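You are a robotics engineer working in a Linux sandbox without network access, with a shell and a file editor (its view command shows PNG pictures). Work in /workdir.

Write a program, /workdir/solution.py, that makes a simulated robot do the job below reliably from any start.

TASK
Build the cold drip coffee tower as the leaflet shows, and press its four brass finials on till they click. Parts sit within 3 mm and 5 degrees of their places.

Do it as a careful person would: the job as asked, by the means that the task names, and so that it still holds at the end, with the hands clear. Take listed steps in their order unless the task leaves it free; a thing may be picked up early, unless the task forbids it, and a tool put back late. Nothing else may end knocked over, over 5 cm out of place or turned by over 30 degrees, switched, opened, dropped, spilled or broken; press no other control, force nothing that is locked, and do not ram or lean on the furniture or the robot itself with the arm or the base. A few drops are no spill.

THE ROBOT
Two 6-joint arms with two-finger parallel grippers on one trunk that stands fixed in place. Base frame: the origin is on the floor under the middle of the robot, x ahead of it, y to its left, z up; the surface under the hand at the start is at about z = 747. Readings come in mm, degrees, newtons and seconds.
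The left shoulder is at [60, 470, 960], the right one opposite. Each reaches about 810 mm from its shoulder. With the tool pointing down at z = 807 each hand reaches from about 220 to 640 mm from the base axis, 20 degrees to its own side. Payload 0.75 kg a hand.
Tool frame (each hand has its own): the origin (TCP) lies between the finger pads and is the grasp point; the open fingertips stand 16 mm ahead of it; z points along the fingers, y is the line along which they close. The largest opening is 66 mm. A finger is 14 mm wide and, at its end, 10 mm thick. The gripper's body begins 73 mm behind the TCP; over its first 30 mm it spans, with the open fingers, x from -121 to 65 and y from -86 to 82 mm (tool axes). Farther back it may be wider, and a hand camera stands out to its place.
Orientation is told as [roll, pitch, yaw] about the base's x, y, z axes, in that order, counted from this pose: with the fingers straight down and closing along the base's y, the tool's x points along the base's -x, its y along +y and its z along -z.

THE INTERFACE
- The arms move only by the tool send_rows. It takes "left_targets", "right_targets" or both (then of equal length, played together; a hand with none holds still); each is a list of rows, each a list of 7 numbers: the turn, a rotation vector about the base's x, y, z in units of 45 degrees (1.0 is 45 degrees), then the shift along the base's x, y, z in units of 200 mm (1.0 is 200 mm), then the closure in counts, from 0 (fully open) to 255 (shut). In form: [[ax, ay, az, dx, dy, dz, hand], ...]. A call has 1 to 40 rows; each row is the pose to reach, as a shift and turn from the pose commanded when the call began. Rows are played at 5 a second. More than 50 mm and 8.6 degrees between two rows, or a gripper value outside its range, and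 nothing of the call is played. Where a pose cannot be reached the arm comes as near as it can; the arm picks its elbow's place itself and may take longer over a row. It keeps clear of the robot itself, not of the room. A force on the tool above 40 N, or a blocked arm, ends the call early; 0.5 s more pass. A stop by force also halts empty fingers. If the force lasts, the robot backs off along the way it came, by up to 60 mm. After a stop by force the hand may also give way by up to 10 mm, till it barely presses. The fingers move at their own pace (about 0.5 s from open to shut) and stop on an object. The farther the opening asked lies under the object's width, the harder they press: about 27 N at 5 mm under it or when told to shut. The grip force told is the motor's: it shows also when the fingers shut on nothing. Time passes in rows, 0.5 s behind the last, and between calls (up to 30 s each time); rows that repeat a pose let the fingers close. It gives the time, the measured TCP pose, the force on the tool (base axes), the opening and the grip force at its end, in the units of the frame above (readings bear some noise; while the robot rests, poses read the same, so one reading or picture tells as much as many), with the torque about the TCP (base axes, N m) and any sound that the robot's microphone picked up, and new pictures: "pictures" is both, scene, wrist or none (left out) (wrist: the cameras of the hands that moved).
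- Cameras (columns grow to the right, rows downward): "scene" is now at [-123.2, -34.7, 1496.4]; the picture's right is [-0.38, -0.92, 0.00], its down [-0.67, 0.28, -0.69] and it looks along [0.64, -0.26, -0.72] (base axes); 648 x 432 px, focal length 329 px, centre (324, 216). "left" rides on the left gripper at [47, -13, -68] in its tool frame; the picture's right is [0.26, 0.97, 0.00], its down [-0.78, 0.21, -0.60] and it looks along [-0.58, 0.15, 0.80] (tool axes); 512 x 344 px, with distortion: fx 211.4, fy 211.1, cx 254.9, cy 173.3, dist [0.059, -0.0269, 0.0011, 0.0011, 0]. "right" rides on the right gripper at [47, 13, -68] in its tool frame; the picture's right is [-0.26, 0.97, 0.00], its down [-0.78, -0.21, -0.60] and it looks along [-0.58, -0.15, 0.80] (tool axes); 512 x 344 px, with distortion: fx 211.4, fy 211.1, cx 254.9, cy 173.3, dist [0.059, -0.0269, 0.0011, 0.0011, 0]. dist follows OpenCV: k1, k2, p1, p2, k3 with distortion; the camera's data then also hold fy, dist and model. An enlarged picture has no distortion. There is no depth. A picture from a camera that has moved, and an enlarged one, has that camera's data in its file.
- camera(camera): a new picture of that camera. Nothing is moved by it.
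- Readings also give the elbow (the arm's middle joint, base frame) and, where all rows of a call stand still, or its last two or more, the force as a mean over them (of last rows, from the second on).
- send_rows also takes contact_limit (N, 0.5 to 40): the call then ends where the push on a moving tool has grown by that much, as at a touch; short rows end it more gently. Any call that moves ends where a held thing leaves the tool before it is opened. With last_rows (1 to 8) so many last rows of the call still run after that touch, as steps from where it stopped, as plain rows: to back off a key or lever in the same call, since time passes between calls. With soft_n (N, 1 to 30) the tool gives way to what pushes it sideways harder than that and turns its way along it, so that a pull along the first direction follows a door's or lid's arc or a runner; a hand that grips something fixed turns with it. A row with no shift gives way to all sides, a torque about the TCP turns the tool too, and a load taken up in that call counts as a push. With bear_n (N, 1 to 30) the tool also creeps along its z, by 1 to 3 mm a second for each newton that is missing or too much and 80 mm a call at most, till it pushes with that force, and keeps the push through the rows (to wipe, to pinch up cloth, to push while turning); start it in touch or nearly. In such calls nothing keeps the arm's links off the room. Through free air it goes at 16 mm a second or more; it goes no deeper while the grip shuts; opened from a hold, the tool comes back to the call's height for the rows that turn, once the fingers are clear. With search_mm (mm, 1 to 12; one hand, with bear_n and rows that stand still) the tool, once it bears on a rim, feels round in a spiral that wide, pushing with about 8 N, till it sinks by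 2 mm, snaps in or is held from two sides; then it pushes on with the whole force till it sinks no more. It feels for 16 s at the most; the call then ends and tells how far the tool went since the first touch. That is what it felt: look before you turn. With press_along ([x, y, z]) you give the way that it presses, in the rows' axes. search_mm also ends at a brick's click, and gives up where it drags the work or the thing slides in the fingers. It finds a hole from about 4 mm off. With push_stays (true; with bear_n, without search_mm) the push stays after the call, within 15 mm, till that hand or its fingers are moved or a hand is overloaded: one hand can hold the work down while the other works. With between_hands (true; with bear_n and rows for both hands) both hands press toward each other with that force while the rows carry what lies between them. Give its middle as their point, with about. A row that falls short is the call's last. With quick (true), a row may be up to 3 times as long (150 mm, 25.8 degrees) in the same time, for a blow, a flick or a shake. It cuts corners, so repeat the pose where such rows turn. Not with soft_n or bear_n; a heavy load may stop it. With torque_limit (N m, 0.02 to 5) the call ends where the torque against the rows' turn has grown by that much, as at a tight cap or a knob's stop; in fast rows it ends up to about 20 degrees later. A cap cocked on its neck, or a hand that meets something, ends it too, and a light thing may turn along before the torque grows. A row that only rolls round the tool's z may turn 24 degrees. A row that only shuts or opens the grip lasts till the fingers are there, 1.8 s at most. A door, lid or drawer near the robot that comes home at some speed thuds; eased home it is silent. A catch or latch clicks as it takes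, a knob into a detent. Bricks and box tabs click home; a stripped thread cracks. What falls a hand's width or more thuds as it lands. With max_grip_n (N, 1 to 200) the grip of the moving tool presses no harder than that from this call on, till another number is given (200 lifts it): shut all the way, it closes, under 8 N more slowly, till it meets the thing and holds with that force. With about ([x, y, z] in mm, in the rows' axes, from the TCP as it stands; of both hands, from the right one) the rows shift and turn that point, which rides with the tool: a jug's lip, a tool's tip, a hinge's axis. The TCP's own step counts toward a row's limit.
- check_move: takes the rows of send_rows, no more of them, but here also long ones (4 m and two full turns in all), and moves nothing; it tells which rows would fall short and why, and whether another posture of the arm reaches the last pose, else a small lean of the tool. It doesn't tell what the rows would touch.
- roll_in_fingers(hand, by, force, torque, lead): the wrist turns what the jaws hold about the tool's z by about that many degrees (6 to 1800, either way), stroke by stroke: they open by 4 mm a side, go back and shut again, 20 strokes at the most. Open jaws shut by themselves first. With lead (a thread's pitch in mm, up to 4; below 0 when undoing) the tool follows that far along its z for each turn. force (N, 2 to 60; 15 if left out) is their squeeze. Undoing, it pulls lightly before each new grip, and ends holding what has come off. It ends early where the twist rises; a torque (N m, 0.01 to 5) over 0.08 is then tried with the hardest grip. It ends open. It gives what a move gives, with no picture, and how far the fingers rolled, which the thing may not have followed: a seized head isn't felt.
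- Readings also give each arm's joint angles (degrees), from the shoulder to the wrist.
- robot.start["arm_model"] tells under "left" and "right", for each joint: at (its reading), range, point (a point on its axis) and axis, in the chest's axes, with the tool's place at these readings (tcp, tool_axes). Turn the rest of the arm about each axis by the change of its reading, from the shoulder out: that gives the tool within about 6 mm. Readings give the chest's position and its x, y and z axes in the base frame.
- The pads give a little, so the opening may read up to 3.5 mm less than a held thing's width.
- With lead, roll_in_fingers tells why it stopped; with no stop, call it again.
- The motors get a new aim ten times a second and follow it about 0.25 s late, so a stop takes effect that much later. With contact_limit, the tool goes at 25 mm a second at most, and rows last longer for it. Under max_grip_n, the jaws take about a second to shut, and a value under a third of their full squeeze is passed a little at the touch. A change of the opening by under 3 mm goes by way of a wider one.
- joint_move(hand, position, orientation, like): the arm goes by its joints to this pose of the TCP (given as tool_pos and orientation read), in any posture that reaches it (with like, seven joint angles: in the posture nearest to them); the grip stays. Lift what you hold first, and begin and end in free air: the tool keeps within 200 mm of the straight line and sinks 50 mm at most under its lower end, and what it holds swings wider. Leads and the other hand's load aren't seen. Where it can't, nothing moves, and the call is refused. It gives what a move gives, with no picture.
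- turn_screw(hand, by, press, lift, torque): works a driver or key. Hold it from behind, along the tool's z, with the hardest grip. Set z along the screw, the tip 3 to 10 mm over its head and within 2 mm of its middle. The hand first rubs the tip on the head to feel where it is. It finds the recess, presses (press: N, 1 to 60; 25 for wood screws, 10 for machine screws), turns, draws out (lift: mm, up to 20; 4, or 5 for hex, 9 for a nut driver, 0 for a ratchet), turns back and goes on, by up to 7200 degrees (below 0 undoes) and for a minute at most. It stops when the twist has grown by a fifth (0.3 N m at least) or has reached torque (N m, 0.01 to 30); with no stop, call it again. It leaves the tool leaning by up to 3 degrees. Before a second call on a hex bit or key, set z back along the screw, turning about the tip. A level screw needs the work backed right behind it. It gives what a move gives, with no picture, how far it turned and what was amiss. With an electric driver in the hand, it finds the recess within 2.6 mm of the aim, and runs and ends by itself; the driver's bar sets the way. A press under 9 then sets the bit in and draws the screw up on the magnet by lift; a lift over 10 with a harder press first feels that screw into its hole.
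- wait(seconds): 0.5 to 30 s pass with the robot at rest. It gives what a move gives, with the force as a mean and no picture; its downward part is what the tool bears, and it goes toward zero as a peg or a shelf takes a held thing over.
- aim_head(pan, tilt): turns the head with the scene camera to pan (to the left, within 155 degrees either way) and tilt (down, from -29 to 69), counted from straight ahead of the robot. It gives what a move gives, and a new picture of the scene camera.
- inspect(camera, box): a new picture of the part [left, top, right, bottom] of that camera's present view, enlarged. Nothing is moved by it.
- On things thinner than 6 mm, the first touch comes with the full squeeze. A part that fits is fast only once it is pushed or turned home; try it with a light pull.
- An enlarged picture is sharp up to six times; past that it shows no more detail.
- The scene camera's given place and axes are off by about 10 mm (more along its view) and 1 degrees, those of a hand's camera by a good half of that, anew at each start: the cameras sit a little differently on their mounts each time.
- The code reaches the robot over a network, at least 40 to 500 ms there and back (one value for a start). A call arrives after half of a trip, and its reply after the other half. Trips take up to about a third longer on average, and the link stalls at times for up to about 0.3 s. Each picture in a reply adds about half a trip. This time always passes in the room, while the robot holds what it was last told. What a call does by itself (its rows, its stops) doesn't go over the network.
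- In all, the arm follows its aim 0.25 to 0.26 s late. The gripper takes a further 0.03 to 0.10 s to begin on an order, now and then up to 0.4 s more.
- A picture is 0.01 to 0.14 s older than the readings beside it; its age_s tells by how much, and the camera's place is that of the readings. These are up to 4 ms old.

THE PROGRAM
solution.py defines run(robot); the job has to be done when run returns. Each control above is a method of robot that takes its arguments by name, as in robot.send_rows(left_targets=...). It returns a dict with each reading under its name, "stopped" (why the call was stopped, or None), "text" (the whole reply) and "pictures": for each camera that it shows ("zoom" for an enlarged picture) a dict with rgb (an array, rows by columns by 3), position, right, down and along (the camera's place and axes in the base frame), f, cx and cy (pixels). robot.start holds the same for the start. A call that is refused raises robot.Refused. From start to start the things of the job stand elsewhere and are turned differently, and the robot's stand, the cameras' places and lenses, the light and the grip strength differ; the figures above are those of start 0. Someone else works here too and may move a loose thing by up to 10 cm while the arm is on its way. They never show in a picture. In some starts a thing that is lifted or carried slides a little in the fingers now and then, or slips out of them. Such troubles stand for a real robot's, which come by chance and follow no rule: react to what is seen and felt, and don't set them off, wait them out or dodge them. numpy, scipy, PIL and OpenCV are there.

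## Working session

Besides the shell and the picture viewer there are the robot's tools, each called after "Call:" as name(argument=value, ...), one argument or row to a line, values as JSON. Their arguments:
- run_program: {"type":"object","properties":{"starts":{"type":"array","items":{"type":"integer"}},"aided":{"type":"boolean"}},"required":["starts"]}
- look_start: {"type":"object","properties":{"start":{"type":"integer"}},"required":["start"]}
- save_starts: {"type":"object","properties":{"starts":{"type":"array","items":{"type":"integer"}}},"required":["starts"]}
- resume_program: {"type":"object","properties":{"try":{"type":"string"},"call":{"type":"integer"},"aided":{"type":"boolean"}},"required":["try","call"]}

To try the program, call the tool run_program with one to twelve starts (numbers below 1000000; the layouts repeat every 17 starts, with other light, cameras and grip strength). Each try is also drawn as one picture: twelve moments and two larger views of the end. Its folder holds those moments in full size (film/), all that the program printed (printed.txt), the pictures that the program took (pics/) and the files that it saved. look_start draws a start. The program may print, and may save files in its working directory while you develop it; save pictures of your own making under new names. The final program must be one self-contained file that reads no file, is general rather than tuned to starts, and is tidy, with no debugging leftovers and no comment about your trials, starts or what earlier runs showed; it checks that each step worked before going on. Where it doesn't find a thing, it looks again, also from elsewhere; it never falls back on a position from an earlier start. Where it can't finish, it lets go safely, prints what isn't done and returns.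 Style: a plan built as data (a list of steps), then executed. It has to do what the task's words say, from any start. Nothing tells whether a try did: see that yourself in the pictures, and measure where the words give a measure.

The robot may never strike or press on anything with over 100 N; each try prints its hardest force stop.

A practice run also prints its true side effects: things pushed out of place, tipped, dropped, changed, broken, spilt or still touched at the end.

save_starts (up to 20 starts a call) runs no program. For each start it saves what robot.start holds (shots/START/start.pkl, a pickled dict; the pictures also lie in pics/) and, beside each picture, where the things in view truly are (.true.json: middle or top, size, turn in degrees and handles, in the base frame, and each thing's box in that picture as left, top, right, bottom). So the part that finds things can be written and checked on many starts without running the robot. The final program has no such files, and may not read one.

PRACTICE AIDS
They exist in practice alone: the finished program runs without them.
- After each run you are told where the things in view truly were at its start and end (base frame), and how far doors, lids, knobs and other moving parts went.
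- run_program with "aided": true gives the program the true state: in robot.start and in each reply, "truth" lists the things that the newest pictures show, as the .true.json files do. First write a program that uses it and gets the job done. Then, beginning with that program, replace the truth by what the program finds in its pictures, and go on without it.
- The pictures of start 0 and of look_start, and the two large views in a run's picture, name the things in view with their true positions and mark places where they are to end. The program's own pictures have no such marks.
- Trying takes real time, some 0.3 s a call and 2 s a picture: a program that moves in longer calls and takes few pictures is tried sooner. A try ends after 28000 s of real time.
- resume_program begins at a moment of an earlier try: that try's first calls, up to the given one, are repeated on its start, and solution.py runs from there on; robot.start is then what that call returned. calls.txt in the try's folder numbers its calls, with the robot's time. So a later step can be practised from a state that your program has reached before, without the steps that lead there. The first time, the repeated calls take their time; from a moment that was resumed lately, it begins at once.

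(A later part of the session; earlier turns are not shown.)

Call:
run_program(
  starts=[212,213,214,215,216,217,218,219,220,221,222,223],
)

```text
start 212: the program ran to its end; ended at 1985 s after 956 calls; force stops 0; side effects: none; picture: runs/037_start212/film.png
truly, at the start (base frame, mm): tower base middle [444.0, 68.0, 765.0], turned -166.0 degrees; long pillar middle [646.0, -176.0, 823.0], turned -89.0 degrees; short pillar middle [594.0, -177.0, 799.0], turned -89.0 degrees; long pillar middle [647.0, -226.0, 823.0], turned -89.0 degrees; short pillar middle [595.0, -227.0, 799.0], turned -89.0 degrees; long pillar middle [648.0, -276.0, 823.0], turned -89.0 degrees; short pillar middle [596.0, -277.0, 799.0], turned -89.0 degrees; long pillar middle [649.0, -326.0, 823.0], turned -89.0 degrees; short pillar middle [597.0, -327.0, 799.0], turned -89.0 degrees; square wooden plate middle [452.0, 250.0, 766.0], turned -91.0 degrees; square wooden plate middle [612.0, 246.0, 766.0], turned -91.0 degrees; small glass carafe middle [390.0, -196.0, 779.0], turned -57.0 degrees; coffee chamber middle [638.0, -59.0, 784.0], turned 135.0 degrees; white filter middle [400.0, -85.0, 770.0], turned 111.0 degrees; blue water jar middle [503.0, -198.0, 819.0], turned -91.0 degrees; wooden jar lid middle [430.0, -421.0, 760.0], turned 19.0 degrees
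truly, at the end (base frame, mm): tower base middle [444.0, 68.0, 765.0], turned -166.0 degrees; short pillar middle [410.0, 10.0, 925.0], turned -114.0 degrees; long pillar middle [409.0, 10.0, 833.0], turned -55.0 degrees; short pillar middle [386.0, 103.0, 925.0], turned -126.0 degrees; long pillar middle [386.0, 103.0, 833.0], turned -46.0 degrees; short pillar middle [503.0, 34.0, 925.0], turned -116.0 degrees; square wooden plate middle [445.0, 69.0, 878.0], turned -76.0 degrees; square wooden plate middle [445.0, 69.0, 954.0], turned -76.0 degrees; small glass carafe middle [445.0, 69.0, 799.0], turned 27.0 degrees; coffee chamber middle [446.0, 69.0, 876.0], turned 149.0 degrees; white filter middle [445.0, 68.0, 884.0], turned 155.0 degrees; blue water jar middle [444.0, 68.0, 973.0], turned -137.0 degrees; wooden jar lid middle [445.0, 69.0, 1025.0], turned 77.0 degrees; drip needle middle [445.0, 69.0, 1001.0], turned -58.0 degrees; brass finial middle [386.0, 103.0, 969.0], turned -56.0 degrees; brass finial middle [410.0, 10.0, 969.0], turned -46.0 degrees
Setback: the finial is not where it was.
The tower is built.
calls 956 t 1984.7 cpu 424 MB 183

start 213: the program ran to its end; ended at 1714 s after 829 calls; force stops 0; side effects: none; picture: runs/037_start213/film.png
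truly, at the start (base frame, mm): tower base middle [432.0, 20.0, 765.0], turned -92.0 degrees; long pillar middle [588.0, -140.0, 823.0], turned -69.0 degrees; short pillar middle [539.0, -158.0, 799.0], turned -69.0 degrees; long pillar middle [606.0, -186.0, 823.0], turned -69.0 degrees; short pillar middle [557.0, -205.0, 799.0], turned -69.0 degrees; long pillar middle [623.0, -233.0, 823.0], turned -69.0 degrees; short pillar middle [575.0, -252.0, 799.0], turned -69.0 degrees; long pillar middle [641.0, -280.0, 823.0], turned -69.0 degrees; short pillar middle [592.0, -298.0, 799.0], turned -69.0 degrees; square wooden plate middle [438.0, 208.0, 766.0], turned -89.0 degrees; square wooden plate middle [598.0, 210.0, 766.0], turned -89.0 degrees; small glass carafe middle [392.0, -364.0, 779.0], turned 25.0 degrees; coffee chamber middle [559.0, -20.0, 784.0], turned -15.0 degrees; white filter middle [343.0, -180.0, 770.0], turned -147.0 degrees; blue water jar middle [451.0, -221.0, 819.0], turned -88.0 degrees; wooden jar lid middle [297.0, 157.0, 760.0], turned 43.0 degrees
truly, at the end (base frame, mm): tower base middle [432.0, 20.0, 765.0], turned -92.0 degrees; long pillar middle [383.0, -26.0, 833.0], turned -52.0 degrees; short pillar middle [383.0, -26.0, 925.0], turned -73.0 degrees; long pillar middle [386.0, 70.0, 833.0], turned -51.0 degrees; short pillar middle [386.0, 70.0, 925.0], turned -103.0 degrees; square wooden plate middle [432.0, 20.0, 954.0], turned -92.0 degrees; square wooden plate middle [432.0, 21.0, 878.0], turned -92.0 degrees; small glass carafe middle [433.0, 21.0, 799.0], turned 92.0 degrees; coffee chamber middle [432.0, 21.0, 876.0], turned -55.0 degrees; white filter middle [432.0, 21.0, 884.0], turned -117.0 degrees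; blue water jar middle [433.0, 20.0, 973.0], turned -49.0 degrees; wooden jar lid middle [433.0, 20.0, 1025.0], turned 108.0 degrees; drip needle middle [434.0, 20.0, 1001.0], turned -60.0 degrees; brass finial middle [479.0, -29.0, 969.0], turned -71.0 degrees; brass finial middle [383.0, -26.0, 969.0], turned -107.0 degrees; brass finial middle [386.0, 70.0, 969.0], turned -17.0 degrees
The tower is built.
calls 829 t 1713.4 cpu 436 MB 183

start 214: the program ran to its end; ended at 1722 s after 876 calls; force stops 0; side effects: none; picture: runs/037_start214/film.png
truly, at the start (base frame, mm): tower base middle [444.0, -13.0, 765.0], turned 0.0 degrees; long pillar middle [708.0, -103.0, 823.0], turned -124.0 degrees; short pillar middle [665.0, -74.0, 799.0], turned -124.0 degrees; long pillar middle [680.0, -144.0, 823.0], turned -124.0 degrees; short pillar middle [637.0, -115.0, 799.0], turned -124.0 degrees; long pillar middle [652.0, -186.0, 823.0], turned -124.0 degrees; short pillar middle [609.0, -157.0, 799.0], turned -124.0 degrees; long pillar middle [624.0, -227.0, 823.0], turned -124.0 degrees; short pillar middle [581.0, -198.0, 799.0], turned -124.0 degrees; square wooden plate middle [393.0, 227.0, 766.0], turned -91.0 degrees; square wooden plate middle [553.0, 224.0, 766.0], turned -91.0 degrees; small glass carafe middle [327.0, -254.0, 779.0], turned -11.0 degrees; coffee chamber middle [531.0, -371.0, 784.0], turned 122.0 degrees; white filter middle [400.0, -395.0, 770.0], turned -45.0 degrees; blue water jar middle [453.0, -238.0, 819.0], turned -87.0 degrees; wooden jar lid middle [325.0, -138.0, 760.0], turned 92.0 degrees
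truly, at the end (base frame, mm): tower base middle [444.0, -13.0, 765.0], turned 0.0 degrees; long pillar middle [397.0, -61.0, 833.0], turned -81.0 degrees; short pillar middle [397.0, -61.0, 925.0], turned -120.0 degrees; short pillar middle [493.0, -60.0, 925.0], turned -122.0 degrees; long pillar middle [396.0, 35.0, 833.0], turned -90.0 degrees; short pillar middle [492.0, 35.0, 925.0], turned -131.0 degrees; short pillar middle [397.0, 35.0, 925.0], turned -120.0 degrees; square wooden plate middle [445.0, -12.0, 954.0], turned -179.0 degrees; square wooden plate middle [445.0, -13.0, 878.0], turned -90.0 degrees; small glass carafe middle [445.0, -12.0, 799.0], turned 49.0 degrees; coffee chamber middle [445.0, -13.0, 876.0], turned 151.0 degrees; white filter middle [444.0, -13.0, 884.0], turned 23.0 degrees; blue water jar middle [444.0, -13.0, 973.0], turned -52.0 degrees; wooden jar lid middle [445.0, -12.0, 1025.0], turned 161.0 degrees; drip needle middle [445.0, -12.0, 1001.0], turned -80.0 degrees; brass finial middle [492.0, 35.0, 969.0], turned -170.0 degrees
The tower is built.
calls 876 t 1721.8 cpu 414 MB 183

start 215: the program ran to its end; ended at 1829 s after 919 calls; force stops 0; side effects: none; picture: runs/037_start215/film.png
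truly, at the start (base frame, mm): tower base middle [474.0, 4.0, 765.0], turned -105.0 degrees; long pillar middle [606.0, -140.0, 823.0], turned -90.0 degrees; short pillar middle [554.0, -140.0, 799.0], turned -90.0 degrees; long pillar middle [606.0, -190.0, 823.0], turned -90.0 degrees; short pillar middle [554.0, -190.0, 799.0], turned -90.0 degrees; long pillar middle [606.0, -240.0, 823.0], turned -90.0 degrees; short pillar middle [554.0, -240.0, 799.0], turned -90.0 degrees; long pillar middle [606.0, -290.0, 823.0], turned -90.0 degrees; short pillar middle [554.0, -290.0, 799.0], turned -90.0 degrees; square wooden plate middle [394.0, 259.0, 766.0], turned -103.0 degrees; square wooden plate middle [550.0, 223.0, 766.0], turned -103.0 degrees; small glass carafe middle [421.0, -426.0, 779.0], turned 6.0 degrees; coffee chamber middle [700.0, -171.0, 784.0], turned -93.0 degrees; white filter middle [335.0, -115.0, 770.0], turned -124.0 degrees; blue water jar middle [460.0, -246.0, 819.0], turned -91.0 degrees; wooden jar lid middle [655.0, -387.0, 760.0], turned -10.0 degrees
truly, at the end (base frame, mm): tower base middle [474.0, 4.0, 765.0], turned -105.0 degrees; long pillar middle [416.0, -30.0, 833.0], turned -68.0 degrees; short pillar middle [509.0, -54.0, 925.0], turned -134.0 degrees; long pillar middle [509.0, -54.0, 833.0], turned -84.0 degrees; short pillar middle [417.0, -30.0, 925.0], turned -34.0 degrees; long pillar middle [441.0, 63.0, 833.0], turned -66.0 degrees; short pillar middle [441.0, 63.0, 925.0], turned -125.0 degrees; square wooden plate middle [475.0, 5.0, 954.0], turned -14.0 degrees; square wooden plate middle [475.0, 4.0, 878.0], turned -105.0 degrees; small glass carafe middle [475.0, 5.0, 799.0], turned 12.0 degrees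; coffee chamber middle [475.0, 5.0, 876.0], turned -70.0 degrees; white filter middle [474.0, 5.0, 884.0], turned -139.0 degrees; blue water jar middle [475.0, 6.0, 973.0], turned -102.0 degrees; wooden jar lid middle [476.0, 5.0, 1025.0], turned 46.0 degrees; drip needle middle [476.0, 6.0, 1001.0], turned -56.0 degrees; brass finial middle [441.0, 63.0, 969.0], turned 10.0 degrees
Setback: the right arm was stopped: stopped in row 12 (right hand): the held thing left the tool; the commanded pose is now the measured one.
The chamber has slipped out.
Setback: the chamber is not where it was.
Setback: the chamber is not where it was.
The tower is built.
calls 919 t 1828.9 cpu 555 MB 183

start 216: the program ran to its end; ended at 1606 s after 808 calls; force stops 0; side effects: none; picture: runs/037_start216/film.png
truly, at the start (base frame, mm): tower base middle [423.0, 17.0, 765.0], turned 1.0 degrees; long pillar middle [670.0, -167.0, 823.0], turned -110.0 degrees; short pillar middle [621.0, -149.0, 799.0], turned -110.0 degrees; long pillar middle [653.0, -214.0, 823.0], turned -110.0 degrees; short pillar middle [604.0, -196.0, 799.0], turned -110.0 degrees; long pillar middle [636.0, -261.0, 823.0], turned -110.0 degrees; short pillar middle [587.0, -243.0, 799.0], turned -110.0 degrees; long pillar middle [619.0, -308.0, 823.0], turned -110.0 degrees; short pillar middle [570.0, -290.0, 799.0], turned -110.0 degrees; square wooden plate middle [432.0, 245.0, 766.0], turned -104.0 degrees; square wooden plate middle [588.0, 205.0, 766.0], turned -104.0 degrees; small glass carafe middle [349.0, -298.0, 779.0], turned 59.0 degrees; coffee chamber middle [556.0, 61.0, 784.0], turned 117.0 degrees; white filter middle [563.0, -28.0, 770.0], turned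 117.0 degrees; blue water jar middle [460.0, -296.0, 819.0], turned -86.0 degrees; wooden jar lid middle [410.0, -428.0, 760.0], turned 178.0 degrees
truly, at the end (base frame, mm): tower base middle [423.0, 17.0, 765.0], turned 1.0 degrees; long pillar middle [376.0, -32.0, 833.0], turned -110.0 degrees; short pillar middle [374.0, 65.0, 925.0], turned -82.0 degrees; long pillar middle [374.0, 65.0, 833.0], turned -69.0 degrees; short pillar middle [377.0, -32.0, 925.0], turned -120.0 degrees; square wooden plate middle [424.0, 17.0, 878.0], turned -179.0 degrees; square wooden plate middle [424.0, 18.0, 954.0], turned -89.0 degrees; small glass carafe middle [424.0, 18.0, 799.0], turned 130.0 degrees; coffee chamber middle [424.0, 17.0, 876.0], turned 156.0 degrees; white filter middle [423.0, 17.0, 884.0], turned 77.0 degrees; blue water jar middle [424.0, 17.0, 973.0], turned -40.0 degrees; wooden jar lid middle [424.0, 18.0, 1025.0], turned -149.0 degrees; drip needle middle [424.0, 18.0, 1001.0], turned -68.0 degrees; brass finial middle [374.0, 65.0, 969.0], turned -34.0 degrees; brass finial middle [473.0, -29.0, 969.0], turned -29.0 degrees; brass finial middle [377.0, -32.0, 969.0], turned -123.0 degrees
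The tower is built.
calls 808 t 1605.5 cpu 430 MB 186

start 217: the program ran to its end; ended at 1708 s after 815 calls; force stops 0; side effects: none; picture: runs/037_start217/film.png
truly, at the start (base frame, mm): tower base middle [467.0, -13.0, 765.0], turned -74.0 degrees; long pillar middle [677.0, -245.0, 823.0], turned -105.0 degrees; short pillar middle [627.0, -231.0, 799.0], turned -105.0 degrees; long pillar middle [664.0, -293.0, 823.0], turned -105.0 degrees; short pillar middle [614.0, -279.0, 799.0], turned -105.0 degrees; long pillar middle [651.0, -341.0, 823.0], turned -105.0 degrees; short pillar middle [601.0, -328.0, 799.0], turned -105.0 degrees; long pillar middle [638.0, -390.0, 823.0], turned -105.0 degrees; short pillar middle [587.0, -376.0, 799.0], turned -105.0 degrees; square wooden plate middle [445.0, 179.0, 766.0], turned -87.0 degrees; square wooden plate middle [605.0, 187.0, 766.0], turned -87.0 degrees; small glass carafe middle [400.0, -283.0, 779.0], turned 150.0 degrees; coffee chamber middle [646.0, -112.0, 784.0], turned -170.0 degrees; white filter middle [352.0, -388.0, 770.0], turned -50.0 degrees; blue water jar middle [505.0, -296.0, 819.0], turned -90.0 degrees; wooden jar lid middle [430.0, -477.0, 760.0], turned 65.0 degrees
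truly, at the end (base frame, mm): tower base middle [467.0, -13.0, 765.0], turned -74.0 degrees; long pillar middle [434.0, -72.0, 833.0], turned -76.0 degrees; short pillar middle [527.0, -46.0, 925.0], turned -45.0 degrees; long pillar middle [408.0, 20.0, 833.0], turned -65.0 degrees; short pillar middle [434.0, -72.0, 925.0], turned -44.0 degrees; short pillar middle [408.0, 20.0, 925.0], turned -125.0 degrees; long pillar middle [500.0, 46.0, 833.0], turned -64.0 degrees; short pillar middle [500.0, 46.0, 925.0], turned -135.0 degrees; square wooden plate middle [468.0, -13.0, 954.0], turned -74.0 degrees; square wooden plate middle [467.0, -13.0, 878.0], turned -75.0 degrees; small glass carafe middle [468.0, -12.0, 799.0], turned -164.0 degrees; coffee chamber middle [467.0, -13.0, 876.0], turned -174.0 degrees; white filter middle [466.0, -12.0, 884.0], turned 25.0 degrees; blue water jar middle [467.0, -12.0, 973.0], turned -65.0 degrees; wooden jar lid middle [468.0, -12.0, 1025.0], turned 113.0 degrees; drip needle middle [468.0, -12.0, 1001.0], turned -55.0 degrees
The tower is built.
calls 815 t 1708.2 cpu 407 MB 183

start 218: the program ran to its end; ended at 2047 s after 888 calls; force stops 0; side effects: none; picture: runs/037_start218/film.png
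truly, at the start (base frame, mm): tower base middle [425.0, -40.0, 765.0], turned 155.0 degrees; long pillar middle [605.0, -215.0, 823.0], turned -90.0 degrees; short pillar middle [553.0, -215.0, 799.0], turned -90.0 degrees; long pillar middle [605.0, -265.0, 823.0], turned -90.0 degrees; short pillar middle [553.0, -265.0, 799.0], turned -90.0 degrees; long pillar middle [606.0, -315.0, 823.0], turned -90.0 degrees; short pillar middle [554.0, -315.0, 799.0], turned -90.0 degrees; long pillar middle [606.0, -365.0, 823.0], turned -90.0 degrees; short pillar middle [554.0, -365.0, 799.0], turned -90.0 degrees; square wooden plate middle [377.0, 182.0, 766.0], turned -89.0 degrees; square wooden plate middle [537.0, 184.0, 766.0], turned -89.0 degrees; small glass carafe middle [713.0, -284.0, 779.0], turned 152.0 degrees; coffee chamber middle [576.0, -49.0, 784.0], turned 98.0 degrees; white filter middle [568.0, -447.0, 770.0], turned 73.0 degrees; blue water jar middle [460.0, -291.0, 819.0], turned -85.0 degrees; wooden jar lid middle [340.0, -255.0, 760.0], turned 76.0 degrees
truly, at the end (base frame, mm): tower base middle [425.0, -40.0, 765.0], turned 155.0 degrees; short pillar middle [450.0, -103.0, 925.0], turned -126.0 degrees; long pillar middle [362.0, -63.0, 833.0], turned -114.0 degrees; short pillar middle [362.0, -63.0, 925.0], turned -65.0 degrees; long pillar middle [449.0, -103.0, 833.0], turned -65.0 degrees; short pillar middle [402.0, 24.0, 925.0], turned -113.0 degrees; long pillar middle [402.0, 24.0, 833.0], turned -69.0 degrees; short pillar middle [489.0, -16.0, 925.0], turned -125.0 degrees; square wooden plate middle [425.0, -40.0, 954.0], turned -25.0 degrees; square wooden plate middle [425.0, -39.0, 878.0], turned -115.0 degrees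; small glass carafe middle [426.0, -39.0, 799.0], turned -153.0 degrees; coffee chamber middle [426.0, -39.0, 876.0], turned 73.0 degrees; white filter middle [425.0, -39.0, 884.0], turned 98.0 degrees; blue water jar middle [426.0, -39.0, 973.0], turned -65.0 degrees; wooden jar lid middle [426.0, -39.0, 1025.0], turned 25.0 degrees; drip needle middle [426.0, -39.0, 1001.0], turned -125.0 degrees
Setback: the left arm was stopped: stopped in row 13 (left hand): the held thing left the tool; the commanded pose is now the measured one.
The finial has slipped out.
The tower is built.
calls 888 t 2046.8 cpu 535 MB 183

start 219: the program ran to its end; ended at 1488 s after 806 calls; force stops 0; side effects: none; picture: runs/037_start219/film.png
truly, at the start (base frame, mm): tower base middle [474.0, -47.0, 765.0], turned 71.0 degrees; long pillar middle [597.0, -230.0, 823.0], turned -83.0 degrees; short pillar middle [545.0, -236.0, 799.0], turned -83.0 degrees; long pillar middle [603.0, -280.0, 823.0], turned -83.0 degrees; short pillar middle [551.0, -286.0, 799.0], turned -83.0 degrees; long pillar middle [608.0, -330.0, 823.0], turned -83.0 degrees; short pillar middle [557.0, -336.0, 799.0], turned -83.0 degrees; long pillar middle [614.0, -379.0, 823.0], turned -83.0 degrees; short pillar middle [563.0, -385.0, 799.0], turned -83.0 degrees; square wooden plate middle [396.0, 142.0, 766.0], turned -92.0 degrees; square wooden plate middle [556.0, 137.0, 766.0], turned -92.0 degrees; small glass carafe middle [567.0, -496.0, 779.0], turned 151.0 degrees; coffee chamber middle [692.0, -203.0, 784.0], turned 110.0 degrees; white filter middle [323.0, -385.0, 770.0], turned 77.0 degrees; blue water jar middle [405.0, -315.0, 819.0], turned -96.0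 degrees; wooden jar lid middle [297.0, -39.0, 760.0], turned -12.0 degrees
truly, at the end (base frame, mm): tower base middle [474.0, -47.0, 765.0], turned 71.0 degrees; long pillar middle [414.0, -77.0, 833.0], turned -59.0 degrees; short pillar middle [414.0, -77.0, 925.0], turned -69.0 degrees; long pillar middle [505.0, -108.0, 833.0], turned -98.0 degrees; short pillar middle [505.0, -107.0, 925.0], turned -80.0 degrees; long pillar middle [444.0, 14.0, 833.0], turned -77.0 degrees; short pillar middle [445.0, 14.0, 925.0], turned -69.0 degrees; square wooden plate middle [475.0, -46.0, 954.0], turned -108.0 degrees; square wooden plate middle [475.0, -46.0, 878.0], turned -109.0 degrees; small glass carafe middle [475.0, -46.0, 799.0], turned -157.0 degrees; coffee chamber middle [474.0, -46.0, 876.0], turned 131.0 degrees; white filter middle [474.0, -47.0, 884.0], turned 139.0 degrees; blue water jar middle [474.0, -46.0, 973.0], turned -58.0 degrees; wooden jar lid middle [474.0, -46.0, 1025.0], turned 51.0 degrees; drip needle middle [474.0, -46.0, 1001.0], turned -88.0 degrees; brass finial middle [414.0, -77.0, 969.0], turned 124.0 degrees
The tower is built.
calls 806 t 1488.3 cpu 419 MB 183

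start 220: the program ran to its end; ended at 1785 s after 848 calls; force stops 0; side effects: none; picture: runs/037_start220/film.png
truly, at the start (base frame, mm): tower base middle [538.0, 1.0, 765.0], turned -99.0 degrees; long pillar middle [674.0, -136.0, 823.0], turned -93.0 degrees; short pillar middle [622.0, -133.0, 799.0], turned -93.0 degrees; long pillar middle [672.0, -186.0, 823.0], turned -93.0 degrees; short pillar middle [620.0, -183.0, 799.0], turned -93.0 degrees; long pillar middle [669.0, -236.0, 823.0], turned -93.0 degrees; short pillar middle [617.0, -233.0, 799.0], turned -93.0 degrees; long pillar middle [667.0, -286.0, 823.0], turned -93.0 degrees; short pillar middle [615.0, -283.0, 799.0], turned -93.0 degrees; square wooden plate middle [386.0, 236.0, 766.0], turned -98.0 degrees; square wooden plate middle [544.0, 212.0, 766.0], turned -98.0 degrees; small glass carafe middle [298.0, -372.0, 779.0], turned -91.0 degrees; coffee chamber middle [567.0, -367.0, 784.0], turned 79.0 degrees; white filter middle [467.0, -384.0, 770.0], turned 156.0 degrees; blue water jar middle [386.0, -251.0, 819.0], turned -89.0 degrees; wooden jar lid middle [344.0, -64.0, 760.0], turned -81.0 degrees
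truly, at the end (base frame, mm): tower base middle [538.0, 1.0, 765.0], turned -99.0 degrees; long pillar middle [484.0, -39.0, 833.0], turned -89.0 degrees; short pillar middle [484.0, -39.0, 925.0], turned -99.0 degrees; short pillar middle [578.0, -54.0, 925.0], turned -69.0 degrees; short pillar middle [499.0, 56.0, 925.0], turned -49.0 degrees; long pillar middle [499.0, 56.0, 833.0], turned -59.0 degrees; square wooden plate middle [539.0, 1.0, 954.0], turned -9.0 degrees; square wooden plate middle [538.0, 1.0, 878.0], turned -99.0 degrees; small glass carafe middle [539.0, 2.0, 799.0], turned -140.0 degrees; coffee chamber middle [537.0, 1.0, 876.0], turned 170.0 degrees; white filter middle [538.0, 1.0, 884.0], turned 117.0 degrees; blue water jar middle [538.0, 2.0, 973.0], turned -19.0 degrees; wooden jar lid middle [539.0, 2.0, 1025.0], turned -120.0 degrees; drip needle middle [539.0, 2.0, 1001.0], turned -78.0 degrees; brass finial middle [578.0, -54.0, 969.0], turned 176.0 degrees; brass finial middle [593.0, 41.0, 969.0], turned 155.0 degrees
The tower is built.
calls 848 t 1784.8 cpu 413 MB 183

start 221: the program ran to its end; ended at 1826 s after 862 calls; force stops 0; side effects: none; picture: runs/037_start221/film.png
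truly, at the start (base frame, mm): tower base middle [418.0, -111.0, 765.0], turned 102.0 degrees; long pillar middle [614.0, -304.0, 823.0], turned -90.0 degrees; short pillar middle [562.0, -305.0, 799.0], turned -90.0 degrees; long pillar middle [614.0, -354.0, 823.0], turned -90.0 degrees; short pillar middle [562.0, -355.0, 799.0], turned -90.0 degrees; long pillar middle [614.0, -404.0, 823.0], turned -90.0 degrees; short pillar middle [562.0, -405.0, 799.0], turned -90.0 degrees; long pillar middle [615.0, -454.0, 823.0], turned -90.0 degrees; short pillar middle [563.0, -455.0, 799.0], turned -90.0 degrees; square wooden plate middle [385.0, 72.0, 766.0], turned -88.0 degrees; square wooden plate middle [545.0, 78.0, 766.0], turned -88.0 degrees; small glass carafe middle [298.0, -554.0, 779.0], turned 147.0 degrees; coffee chamber middle [592.0, -178.0, 784.0], turned -43.0 degrees; white filter middle [325.0, -326.0, 770.0], turned 116.0 degrees; blue water jar middle [454.0, -379.0, 819.0], turned -95.0 degrees; wooden jar lid middle [471.0, -534.0, 760.0], turned 165.0 degrees
truly, at the end (base frame, mm): tower base middle [418.0, -111.0, 765.0], turned 102.0 degrees; long pillar middle [381.0, -169.0, 833.0], turned -59.0 degrees; short pillar middle [382.0, -168.0, 925.0], turned -59.0 degrees; long pillar middle [361.0, -75.0, 833.0], turned -78.0 degrees; short pillar middle [361.0, -74.0, 925.0], turned -97.0 degrees; long pillar middle [475.0, -148.0, 833.0], turned -88.0 degrees; short pillar middle [476.0, -148.0, 925.0], turned -99.0 degrees; long pillar middle [454.0, -54.0, 833.0], turned -77.0 degrees; short pillar middle [455.0, -54.0, 925.0], turned -88.0 degrees; square wooden plate middle [418.0, -111.0, 878.0], turned -168.0 degrees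; square wooden plate middle [418.0, -111.0, 954.0], turned -77.0 degrees; small glass carafe middle [418.0, -110.0, 799.0], turned -142.0 degrees; coffee chamber middle [418.0, -112.0, 876.0], turned -21.0 degrees; white filter middle [417.0, -112.0, 884.0], turned 129.0 degrees; blue water jar middle [417.0, -111.0, 973.0], turned -58.0 degrees; wooden jar lid middle [418.0, -111.0, 1025.0], turned 165.0 degrees
The tower is built.
calls 862 t 1825.7 cpu 464 MB 183

start 222: the program ran to its end; ended at 1566 s after 843 calls; force stops 0; side effects: none; picture: runs/037_start222/film.png
truly, at the start (base frame, mm): tower base middle [477.0, 60.0, 765.0], turned -69.0 degrees; long pillar middle [647.0, -108.0, 823.0], turned -93.0 degrees; short pillar middle [595.0, -105.0, 799.0], turned -93.0 degrees; long pillar middle [644.0, -158.0, 823.0], turned -93.0 degrees; short pillar middle [592.0, -155.0, 799.0], turned -93.0 degrees; long pillar middle [642.0, -208.0, 823.0], turned -93.0 degrees; short pillar middle [590.0, -205.0, 799.0], turned -93.0 degrees; long pillar middle [639.0, -258.0, 823.0], turned -93.0 degrees; short pillar middle [587.0, -255.0, 799.0], turned -93.0 degrees; square wooden plate middle [480.0, 244.0, 766.0], turned -83.0 degrees; square wooden plate middle [639.0, 263.0, 766.0], turned -83.0 degrees; small glass carafe middle [506.0, -397.0, 779.0], turned -173.0 degrees; coffee chamber middle [719.0, -269.0, 784.0], turned -86.0 degrees; white filter middle [360.0, -86.0, 770.0], turned -2.0 degrees; blue water jar middle [463.0, -193.0, 819.0], turned -105.0 degrees; wooden jar lid middle [642.0, -365.0, 760.0], turned -180.0 degrees
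truly, at the end (base frame, mm): tower base middle [477.0, 60.0, 765.0], turned -69.0 degrees; long pillar middle [505.0, 122.0, 833.0], turned -49.0 degrees; short pillar middle [416.0, 88.0, 925.0], turned -30.0 degrees; long pillar middle [450.0, -2.0, 833.0], turned -69.0 degrees; short pillar middle [451.0, -2.0, 925.0], turned -99.0 degrees; long pillar middle [416.0, 88.0, 833.0], turned -69.0 degrees; short pillar middle [540.0, 33.0, 925.0], turned -140.0 degrees; short pillar middle [505.0, 122.0, 925.0], turned -139.0 degrees; square wooden plate middle [478.0, 60.0, 878.0], turned -69.0 degrees; square wooden plate middle [478.0, 61.0, 954.0], turned -69.0 degrees; small glass carafe middle [478.0, 61.0, 799.0], turned -112.0 degrees; coffee chamber middle [477.0, 60.0, 876.0], turned -64.0 degrees; white filter middle [476.0, 61.0, 884.0], turned 3.0 degrees; blue water jar middle [479.0, 62.0, 973.0], turned -19.0 degrees; wooden jar lid middle [479.0, 61.0, 1025.0], turned 163.0 degrees; drip needle middle [479.0, 61.0, 1001.0], turned -79.0 degrees
The tower is built.
calls 843 t 1565.5 cpu 396 MB 183

start 223: the program ran to its end; ended at 1956 s after 872 calls; force stops 0; side effects: none; picture: runs/037_start223/film.png
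truly, at the start (base frame, mm): tower base middle [436.0, -54.0, 765.0], turned 14.0 degrees; long pillar middle [729.0, -185.0, 823.0], turned -108.0 degrees; short pillar middle [680.0, -168.0, 799.0], turned -108.0 degrees; long pillar middle [713.0, -232.0, 823.0], turned -108.0 degrees; short pillar middle [664.0, -216.0, 799.0], turned -108.0 degrees; long pillar middle [698.0, -280.0, 823.0], turned -108.0 degrees; short pillar middle [648.0, -263.0, 799.0], turned -108.0 degrees; long pillar middle [682.0, -327.0, 823.0], turned -108.0 degrees; short pillar middle [633.0, -311.0, 799.0], turned -108.0 degrees; square wooden plate middle [385.0, 179.0, 766.0], turned -86.0 degrees; square wooden plate middle [545.0, 191.0, 766.0], turned -86.0 degrees; small glass carafe middle [447.0, -457.0, 779.0], turned -152.0 degrees; coffee chamber middle [582.0, 13.0, 784.0], turned -157.0 degrees; white filter middle [358.0, -225.0, 770.0], turned 14.0 degrees; blue water jar middle [479.0, -307.0, 819.0], turned -100.0 degrees; wooden jar lid middle [369.0, -341.0, 760.0], turned -71.0 degrees
truly, at the end (base frame, mm): tower base middle [436.0, -54.0, 765.0], turned 14.0 degrees; long pillar middle [401.0, -113.0, 833.0], turned -16.0 degrees; short pillar middle [402.0, -113.0, 925.0], turned -76.0 degrees; long pillar middle [378.0, -20.0, 833.0], turned -54.0 degrees; short pillar middle [378.0, -20.0, 925.0], turned -76.0 degrees; long pillar middle [494.0, -90.0, 833.0], turned -74.0 degrees; short pillar middle [494.0, -90.0, 925.0], turned -86.0 degrees; long pillar middle [471.0, 4.0, 833.0], turned -66.0 degrees; short pillar middle [471.0, 4.0, 925.0], turned -75.0 degrees; square wooden plate middle [436.0, -54.0, 954.0], turned -166.0 degrees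; square wooden plate middle [436.0, -55.0, 878.0], turned -166.0 degrees; small glass carafe middle [437.0, -53.0, 799.0], turned -117.0 degrees; coffee chamber middle [436.0, -54.0, 876.0], turned -142.0 degrees; white filter middle [437.0, -54.0, 884.0], turned 38.0 degrees; blue water jar middle [436.0, -53.0, 973.0], turned -74.0 degrees; wooden jar lid middle [437.0, -53.0, 1025.0], turned -72.0 degrees
The tower is built.
calls 872 t 1956.2 cpu 405 MB 183
```

```bash
cd /workdir; for r in runs/037_start*; do echo -n "$(basename $r):$(grep -c "snap" $r/log.txt) "; done; echo; ls runs/037_start222 | grep -v state_; awk '/^>> place (jar|lid|needle)/{p=1} /^>> pick/{p=0} p' runs/037_start222/log.txt | cut -c1-190 | head -90
```

```text
037_start212:4 037_start213:4 037_start214:4 037_start215:4 037_start216:4 037_start217:4 037_start218:4 037_start219:4 037_start220:4 037_start221:4 037_start222:4 037_start223:4 
calls.txt
film
film.png
log.txt
moves.pkl
ov
pics
printed.txt
solution.py
>> place jar seat [478.8  66.2 926.7] (cpu 347)
#721 t1337 send r x40 p[ 476.2   60.8 1071.1] F[1.3 3.2 3.9] g57.7 19.9  
#722 t1338 send r x5 p[ 478.5   63.4 1058.7] F[1.7 2.9 3.2] g57.7 20.4  
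  [723] left f501: plate 0.45/0.7/0.1 plate 0.54/0.1/0.1 chamb 0.77/0.4/0.1 filte 0.63/0.1/0.1 long 0.67/0.4/0.3 short 0.52/0.5/0.1 short 0.84/0.2/0.0 short 0.64/0.2/0.0 finia 0.51/0.1/0.0 f
  [724] scene f1216: base 0.64/0.0/0.0 plate 0.44/0.1/0.0 plate 0.32/0.1/0.0 caraf 0.89/0.1/0.0 chamb 0.73/0.0/0.0 long 0.80/0.1/0.0 long 0.60/0.1/0.1 short 0.32/0.0/0.1 short 0.59/0.0/0.1 s
  [725] right f211: plate 0.54/0.8/0.1 finia 0.71/0.6/0.1 jar 0.53/1.3/0.9
  == held jar q0.53 part-seat [ 1.1 -1.9 48.3] lean 0.3 corr [-0.7  1.2  1.1  1.1 -0.1  0.1]
#726 t1344 send r x5 p[ 478.6   64.6 1045.4] F[-3.3 -3.9 -1.2] g57.7 20.7  
#727 t1346 send r x9 p[ 478.5   65.  1047.4] F[ 5.   5.9 -4.1] g57.7 20.9  
#728 t1348 send r x4 p[ 478.    65.3 1048.6] F[ 8.5 10.9 -1.7] g57.7 20.6  
  [729] left f520: plate 0.41/0.1/0.1 plate 0.54/0.1/0.0 chamb 0.79/0.2/0.1 filte 0.61/0.1/0.1 long 0.69/0.1/0.1 short 0.52/0.1/0.0 short 0.77/0.1/0.0 short 0.65/0.0/0.0 finia 0.51/0.1/0.1 f
  [730] scene f1260: base 0.62/0.0/0.0 plate 0.44/0.0/0.0 plate 0.34/0.0/0.0 caraf 0.88/0.0/0.0 chamb 0.72/0.0/0.0 long 0.80/0.1/0.0 long 0.63/0.2/0.1 short 0.33/0.0/0.1 short 0.66/0.0/0.1 s
  [731] right f211: plate 0.54/0.2/0.0 finia 0.69/0.2/0.1 jar 0.52/0.1/0.0
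  == held jar q0.52 part-seat [ 0.4 -0.8 38. ] lean 0.6 corr [-0.7  0.8  0.9  0.8 -0.1  0.1]
#732 t1354 send r x5 p[ 476.2   65.7 1041.8] F[15.8 20.7  4.4] g57.7 20.8  
#733 t1356 send r x6 p[ 478.4   64.7 1047.7] F[ 5.9  7.1 -3. ] g57.7 20.5  
#734 t1357 send r x5 p[ 478.    65.3 1048.5] F[7.  9.1 0.1] g57.7 20.6  
#735 t1358 send r x4 p[ 478.1   65.6 1049. ] F[ 0.9  0.5 -3.8] g57.7 21.0  
#736 t1360 send r x7 p[ 476.3   66.4 1048.1] F[-7.2 -8.9 -3.8] g57.7 21.4  
#737 t1364 send r x14 p[ 479.1   64.5 1014. ] F[11.1 14.7  0.5] g57.7 20.6  
#738 t1365 send r x4 p[ 476.9   64.7 1012.4] F[14.6 17.7  1.5] g57.7 20.9  
#739 t1368 send r x8 p[ 477.6   65.4 1012.4] F[-4.2 -5.6  2.1] g57.7 20.7  
#740 t1369 send r x5 p[ 478.    65.8 1012.3] F[-1.9 -1.1  7.6] g57.7 21.2  
#741 t1371 send r x6 p[ 478.2   66.3 1012.4] F[ 2.   2.3 11.2] g57.7 20.3  
  [742] left f595: plate 0.43/1.2/0.3 plate 0.52/1.5/0.0 chamb 0.76/0.7/0.2 filte 0.49/0.2/0.1 long 0.76/0.1/0.0 short 0.53/0.9/0.2 short 0.71/0.4/0.1 short 0.65/0.6/0.1 finia 0.48/1.1/0.1 f
  [743] scene f1458: base 0.42/0.3/0.0 plate 0.38/0.5/0.1 plate 0.31/0.3/0.0 caraf 0.85/1.1/0.1 chamb 0.73/0.1/0.0 long 0.73/0.1/0.0 long 0.62/0.3/0.0 short 0.38/0.4/0.1 short 0.62/0.3/0.0 s
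  [744] right f211: plate 0.37/0.9/0.1 finia 0.60/0.5/0.1 finia 0.27/0.0/0.0 jar 0.57/1.0/0.6
  == held jar q0.57 part-seat [-0.5  0.5  1.5] lean 0.7 corr [-0.7  0.6  0.9  0.5 -0.1  0. ]
#745 t1377 send r x6 p[ 478.4   65.8 1012.3] F[-1.9 -2.7 -1. ] g57.7 20.3  
#746 t1378 send r x3 p[ 478.4   66.1 1012.9] F[ -8.8 -11.5  -5.2] g66.0 0.1  
#747 t1382 send r x14 p[ 477.7   67.  1060.4] F[-6.9 -9.  -2.4] g66.0 0.1  
  [748] left f709: plate 0.54/1.2/0.0 plate 0.54/0.7/0.1 chamb 0.84/0.8/0.1 filte 0.52/0.4/0.1 short 0.79/0.4/0.2 short 0.74/0.6/0.1 short 0.57/0.4/0.1 finia 0.46/0.4/0.1 finia 0.76/0.5/0.1 
  [749] scene f1718: plate 0.42/0.2/0.1 plate 0.30/0.4/0.0 chamb 0.75/0.4/0.0 short 0.37/0.2/0.1 short 0.60/0.3/0.0 short 0.62/0.3/0.0 finia 0.75/0.2/0.1 finia 0.77/0.6/0.1 finia 0.68/0.1/0.
  [750] right f211: plate 0.53/0.3/0.0 finia 0.71/0.4/0.1 jar 0.72/1.0/0.3
  == FREE jar q0.77 part-seat [0.6 1.  1.2] lean 0.1 corr [-0.   1.3  1.2  0.1 -0.1 -0. ]
>> bring lid (cpu 362)
#751 t1388 send l x7 p[ 259.   278.5 1133.5] F[-3.1  3.9 -5.9] g65.9 0.1  
>> place lid seat [ 480.2   67.8 1012.5] (cpu 365)
#768 t1427 send r x40 p[ 557.5 -101.9 1123.6] F[-13.3  -8.   -5.7] g20.3 19.6  
#769 t1431 send r x20 p[ 473.5   59.7 1089.3] F[9.3 9.6 6. ] g20.3 20.0  
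  [770] left f732: plate 0.69/0.7/0.1 jar 0.57/0.4/0.2 finia 0.68/0.3/0.0 finia 0.78/0.2/0.1 lid 0.38/1.0/1.4
  [771] scene f1650: plate 0.32/0.1/0.1 jar 0.64/0.2/0.0 finia 0.76/0.1/0.1 finia 0.76/0.2/0.1 finia 0.81/0.1/0.0 finia 0.67/0.0/0.1 lid 0.65/1.5/2.4
  [772] right f211: jar 0.84/1.1/0.1 finia 0.72/0.4/0.0 lid 0.24/0.0/0.0
  == held lid q0.67 part-seat [-1.5 -2.6 45.5] lean 2.2 corr [ 2.6 -0.1  3.3 -1.3 -1.9  0.2]
#773 t1438 send r x11 p[ 475.1   62.6 1055.9] F[13.6 18.6  4.5] g20.3 20.1  
#774 t1439 send r x4 p[ 476.    62.3 1055.8] F[12.5 15.3  5.2] g20.3 20.2  
#775 t1440 send r x4 p[ 475.6   61.4 1055.2] F[-2.5 -2.5 -4.9] g20.3 20.1  
#776 t1442 send r x4 p[ 476.1   61.3 1058. ] F[-1.2 -0.8 -4.1] g20.3 20.0  
  [777] left f813: plate 0.64/0.1/0.0 jar 0.48/0.2/0.0 finia 0.69/0.1/0.1 finia 0.58/0.0/0.0 finia 0.73/0.1/0.0 lid 0.46/0.2/0.2
  [778] scene f1872: plate 0.31/0.0/0.0 jar 0.82/0.1/0.0 finia 0.72/0.1/0.1 finia 0.83/0.0/0.0 finia 0.81/0.0/0.0 finia 0.70/0.0/0.0 lid 0.54/0.3/0.2
  [779] right f211: plate 0.55/0.6/0.0 jar 0.60/0.3/0.1 finia 0.68/0.2/0.1 lid 0.22/0.0/0.0
  == held lid q0.54 part-seat [-0.2 -0.4 13.8] lean 0.2 corr [ 2.6  0.   3.2 -1.1 -2.2  0.3]
#780 t1448 send r x8 p[ 477.1   61.6 1055.1] F[2.7 2.2 4.5] g20.3 20.0  
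#781 t1450 send r x9 p[ 476.3   61.4 1047.5] F[14.6 17.3  3.9] g20.3 20.0  
#782 t1452 send r x4 p[ 475.5   60.5 1046.9] F[13.9 16.5  2.5] g19.6 19.0  
#783 t1453 send r x5 p[ 475.4   60.2 1046.7] F[14.1 17.2  3.6] g19.6 18.7  
#784 t1455 send r x8 p[ 476.    61.1 1045.7] F[ 4.7  4.4 10.5] g19.6 19.0  
#785 t1457 send r x6 p[ 476.2   62.1 1045.7] F[ 5.2  7.4 13.3] g19.6 18.8  
  [786] left f844: plate 0.64/1.4/0.2 jar 0.46/0.5/0.0 finia 0.68/0.8/0.1 finia 0.73/0.6/0.1 finia 0.68/0.7/0.1 lid 0.58/0.7/0.2
  [787] scene f1924: plate 0.31/0.2/0.0 jar 0.84/0.3/0.1 finia 0.71/0.2/0.1 finia 0.85/0.6/0.0 finia 0.81/0.3/0.1 finia 0.67/0.3/0.1 lid 0.71/0.9/1.0
  [788] right f211: plate 0.55/0.4/0.1 jar 0.67/0.4/0.1 finia 0.78/0.5/0.1 lid 0.38/0.3/0.2
  == held lid q0.71 part-seat [-0.7 -0.6 -0.2] lean 0.2 corr [ 3.1 -0.4  2.2 -2.2 -2.2  0. ]
#789 t1463 send r x6 p[ 476.    62.1 1047.2] F[ 0.5 -0.2  0.7] g19.6 19.1  
#790 t1464 send r x3 p[ 475.8   62.1 1047. ] F[-5.4 -6.6 -2.5] g37.6 0.0  
#791 t1466 send r x7 p[ 474.1   61.4 1079.6] F[-13.7 -14.6  -7.1] g37.6 0.1  
  [792] left f878: plate 0.71/1.2/0.2 jar 0.48/0.8/0.3 finia 0.62/0.5/0.1 finia 0.71/0.6/0.1 lid 0.58/0.5/0.2
  [793] scene f1924: plate 0.31/0.0/0.1 jar 0.86/0.6/0.4 finia 0.73/0.2/0.1 finia 0.66/0.9/0.1 finia 0.68/0.0/0.0 lid 0.60/1.0/0.1
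  [794] right f211: finia 0.71/0.3/0.0 lid 0.46/0.1/0.1
  == FREE lid q0.59 part-seat [ 0.3  0.1 -0.5] lean 0.1 corr [-0.   0.1 -0.5 -0.1 -0.1  0. ]
>> bring needle (cpu 379)
>> place needle seat [479.8  67.8 947.1] (cpu 381)
#811 t1500 send r x8 p[ 433.5 -222.6  963. ] F[ 1.3 -1.9 -6.4] g16.7 19.0  
#812 t1502 join r x0 p[ 447.9 -252.2 1020.8] F[ 2.  -2.8 -2.5] g16.7 19.7  
#813 t1508 send r x30 p[ 477.5   62.3 1166.3] F[-10.1 -12.5  -6.6] g16.7 19.3  
  [814] left f403: plate 0.51/0.4/0.2 plate 0.59/0.1/0.0 jar 0.67/0.1/0.1 lid 0.58/0.1/0.0 chamb 0.73/0.2/0.0 short 0.51/0.6/0.1 short 0.85/0.2/0.1 short 0.66/0.2/0.1 finia 0.83/0.2/0.0 fini
  [815] scene f912: base 0.68/0.1/0.1 plate 0.58/0.2/0.3 plate 0.39/0.1/0.0 jar 0.85/0.1/0.0 caraf 0.88/0.6/0.1 lid 0.65/0.0/0.0 chamb 0.61/0.1/0.1 long 0.69/0.3/0.0 long 0.57/0.5/0.2 short 
  [816] right f211: needl 0.32/0.0/0.0
  == held needle q0.82 part-seat [  3.    2.  115.8] lean 1.4 corr [-0.1  0.4  3.6  0.8 -0.2 -0. ]
#817 t1514 send r x7 p[ 477.2   62.2 1147.8] F[6.6 6.5 4.5] g16.7 18.9  
  [818] left f419: plate 0.51/0.1/0.1 plate 0.59/0.0/0.0 jar 0.67/0.1/0.0 lid 0.61/0.0/0.0 chamb 0.73/0.0/0.0 short 0.54/0.1/0.1 short 0.84/0.1/0.1 short 0.57/0.1/0.1 finia 0.66/0.1/0.0 fini
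  [819] scene f958: base 0.75/0.0/0.0 plate 0.49/0.0/0.0 plate 0.38/0.1/0.0 jar 0.86/0.1/0.0 caraf 0.88/0.1/0.1 lid 0.63/0.0/0.0 chamb 0.64/0.1/0.0 long 0.81/0.2/0.0 long 0.56/0.1/0.1 short 
  [820] right f211: needl 0.37/0.0/0.0
  == held needle q0.79 part-seat [ 0.6 -0.6 96.6] lean 0.6 corr [-0.3  0.6  3.2  0.8 -0.2  0. ]
#821 t1520 send r x6 p[ 475.7   60.4 1147.2] F[13.9 17.6  6.3] g16.7 19.2  
#822 t1522 send r x7 p[ 476.1   62.6 1146.8] F[-11.2 -15.7  -8.6] g16.7 19.1  
#823 t1524 send r x4 p[ 476.7   61.3 1147.2] F[-10.2 -10.9  -7.6] g16.7 18.7  
#824 t1525 send r x4 p[ 476.4   61.6 1151.6] F[ -7.8 -10.4  -4.3] g16.7 19.2  
#825 t1527 send r x5 p[ 476.4   62.7 1143. ] F[1.1 3.  0.3] g16.7 18.8  
#826 t1532 send r x20 p[ 476.7   62.1 1056.2] F[1.3 2.7 5.2] g16.7 19.2  
#827 t1533 send r x5 p[ 476.2   61.1 1054.3] F[-4.3 -5.5 -2. ] g16.7 19.3  
```

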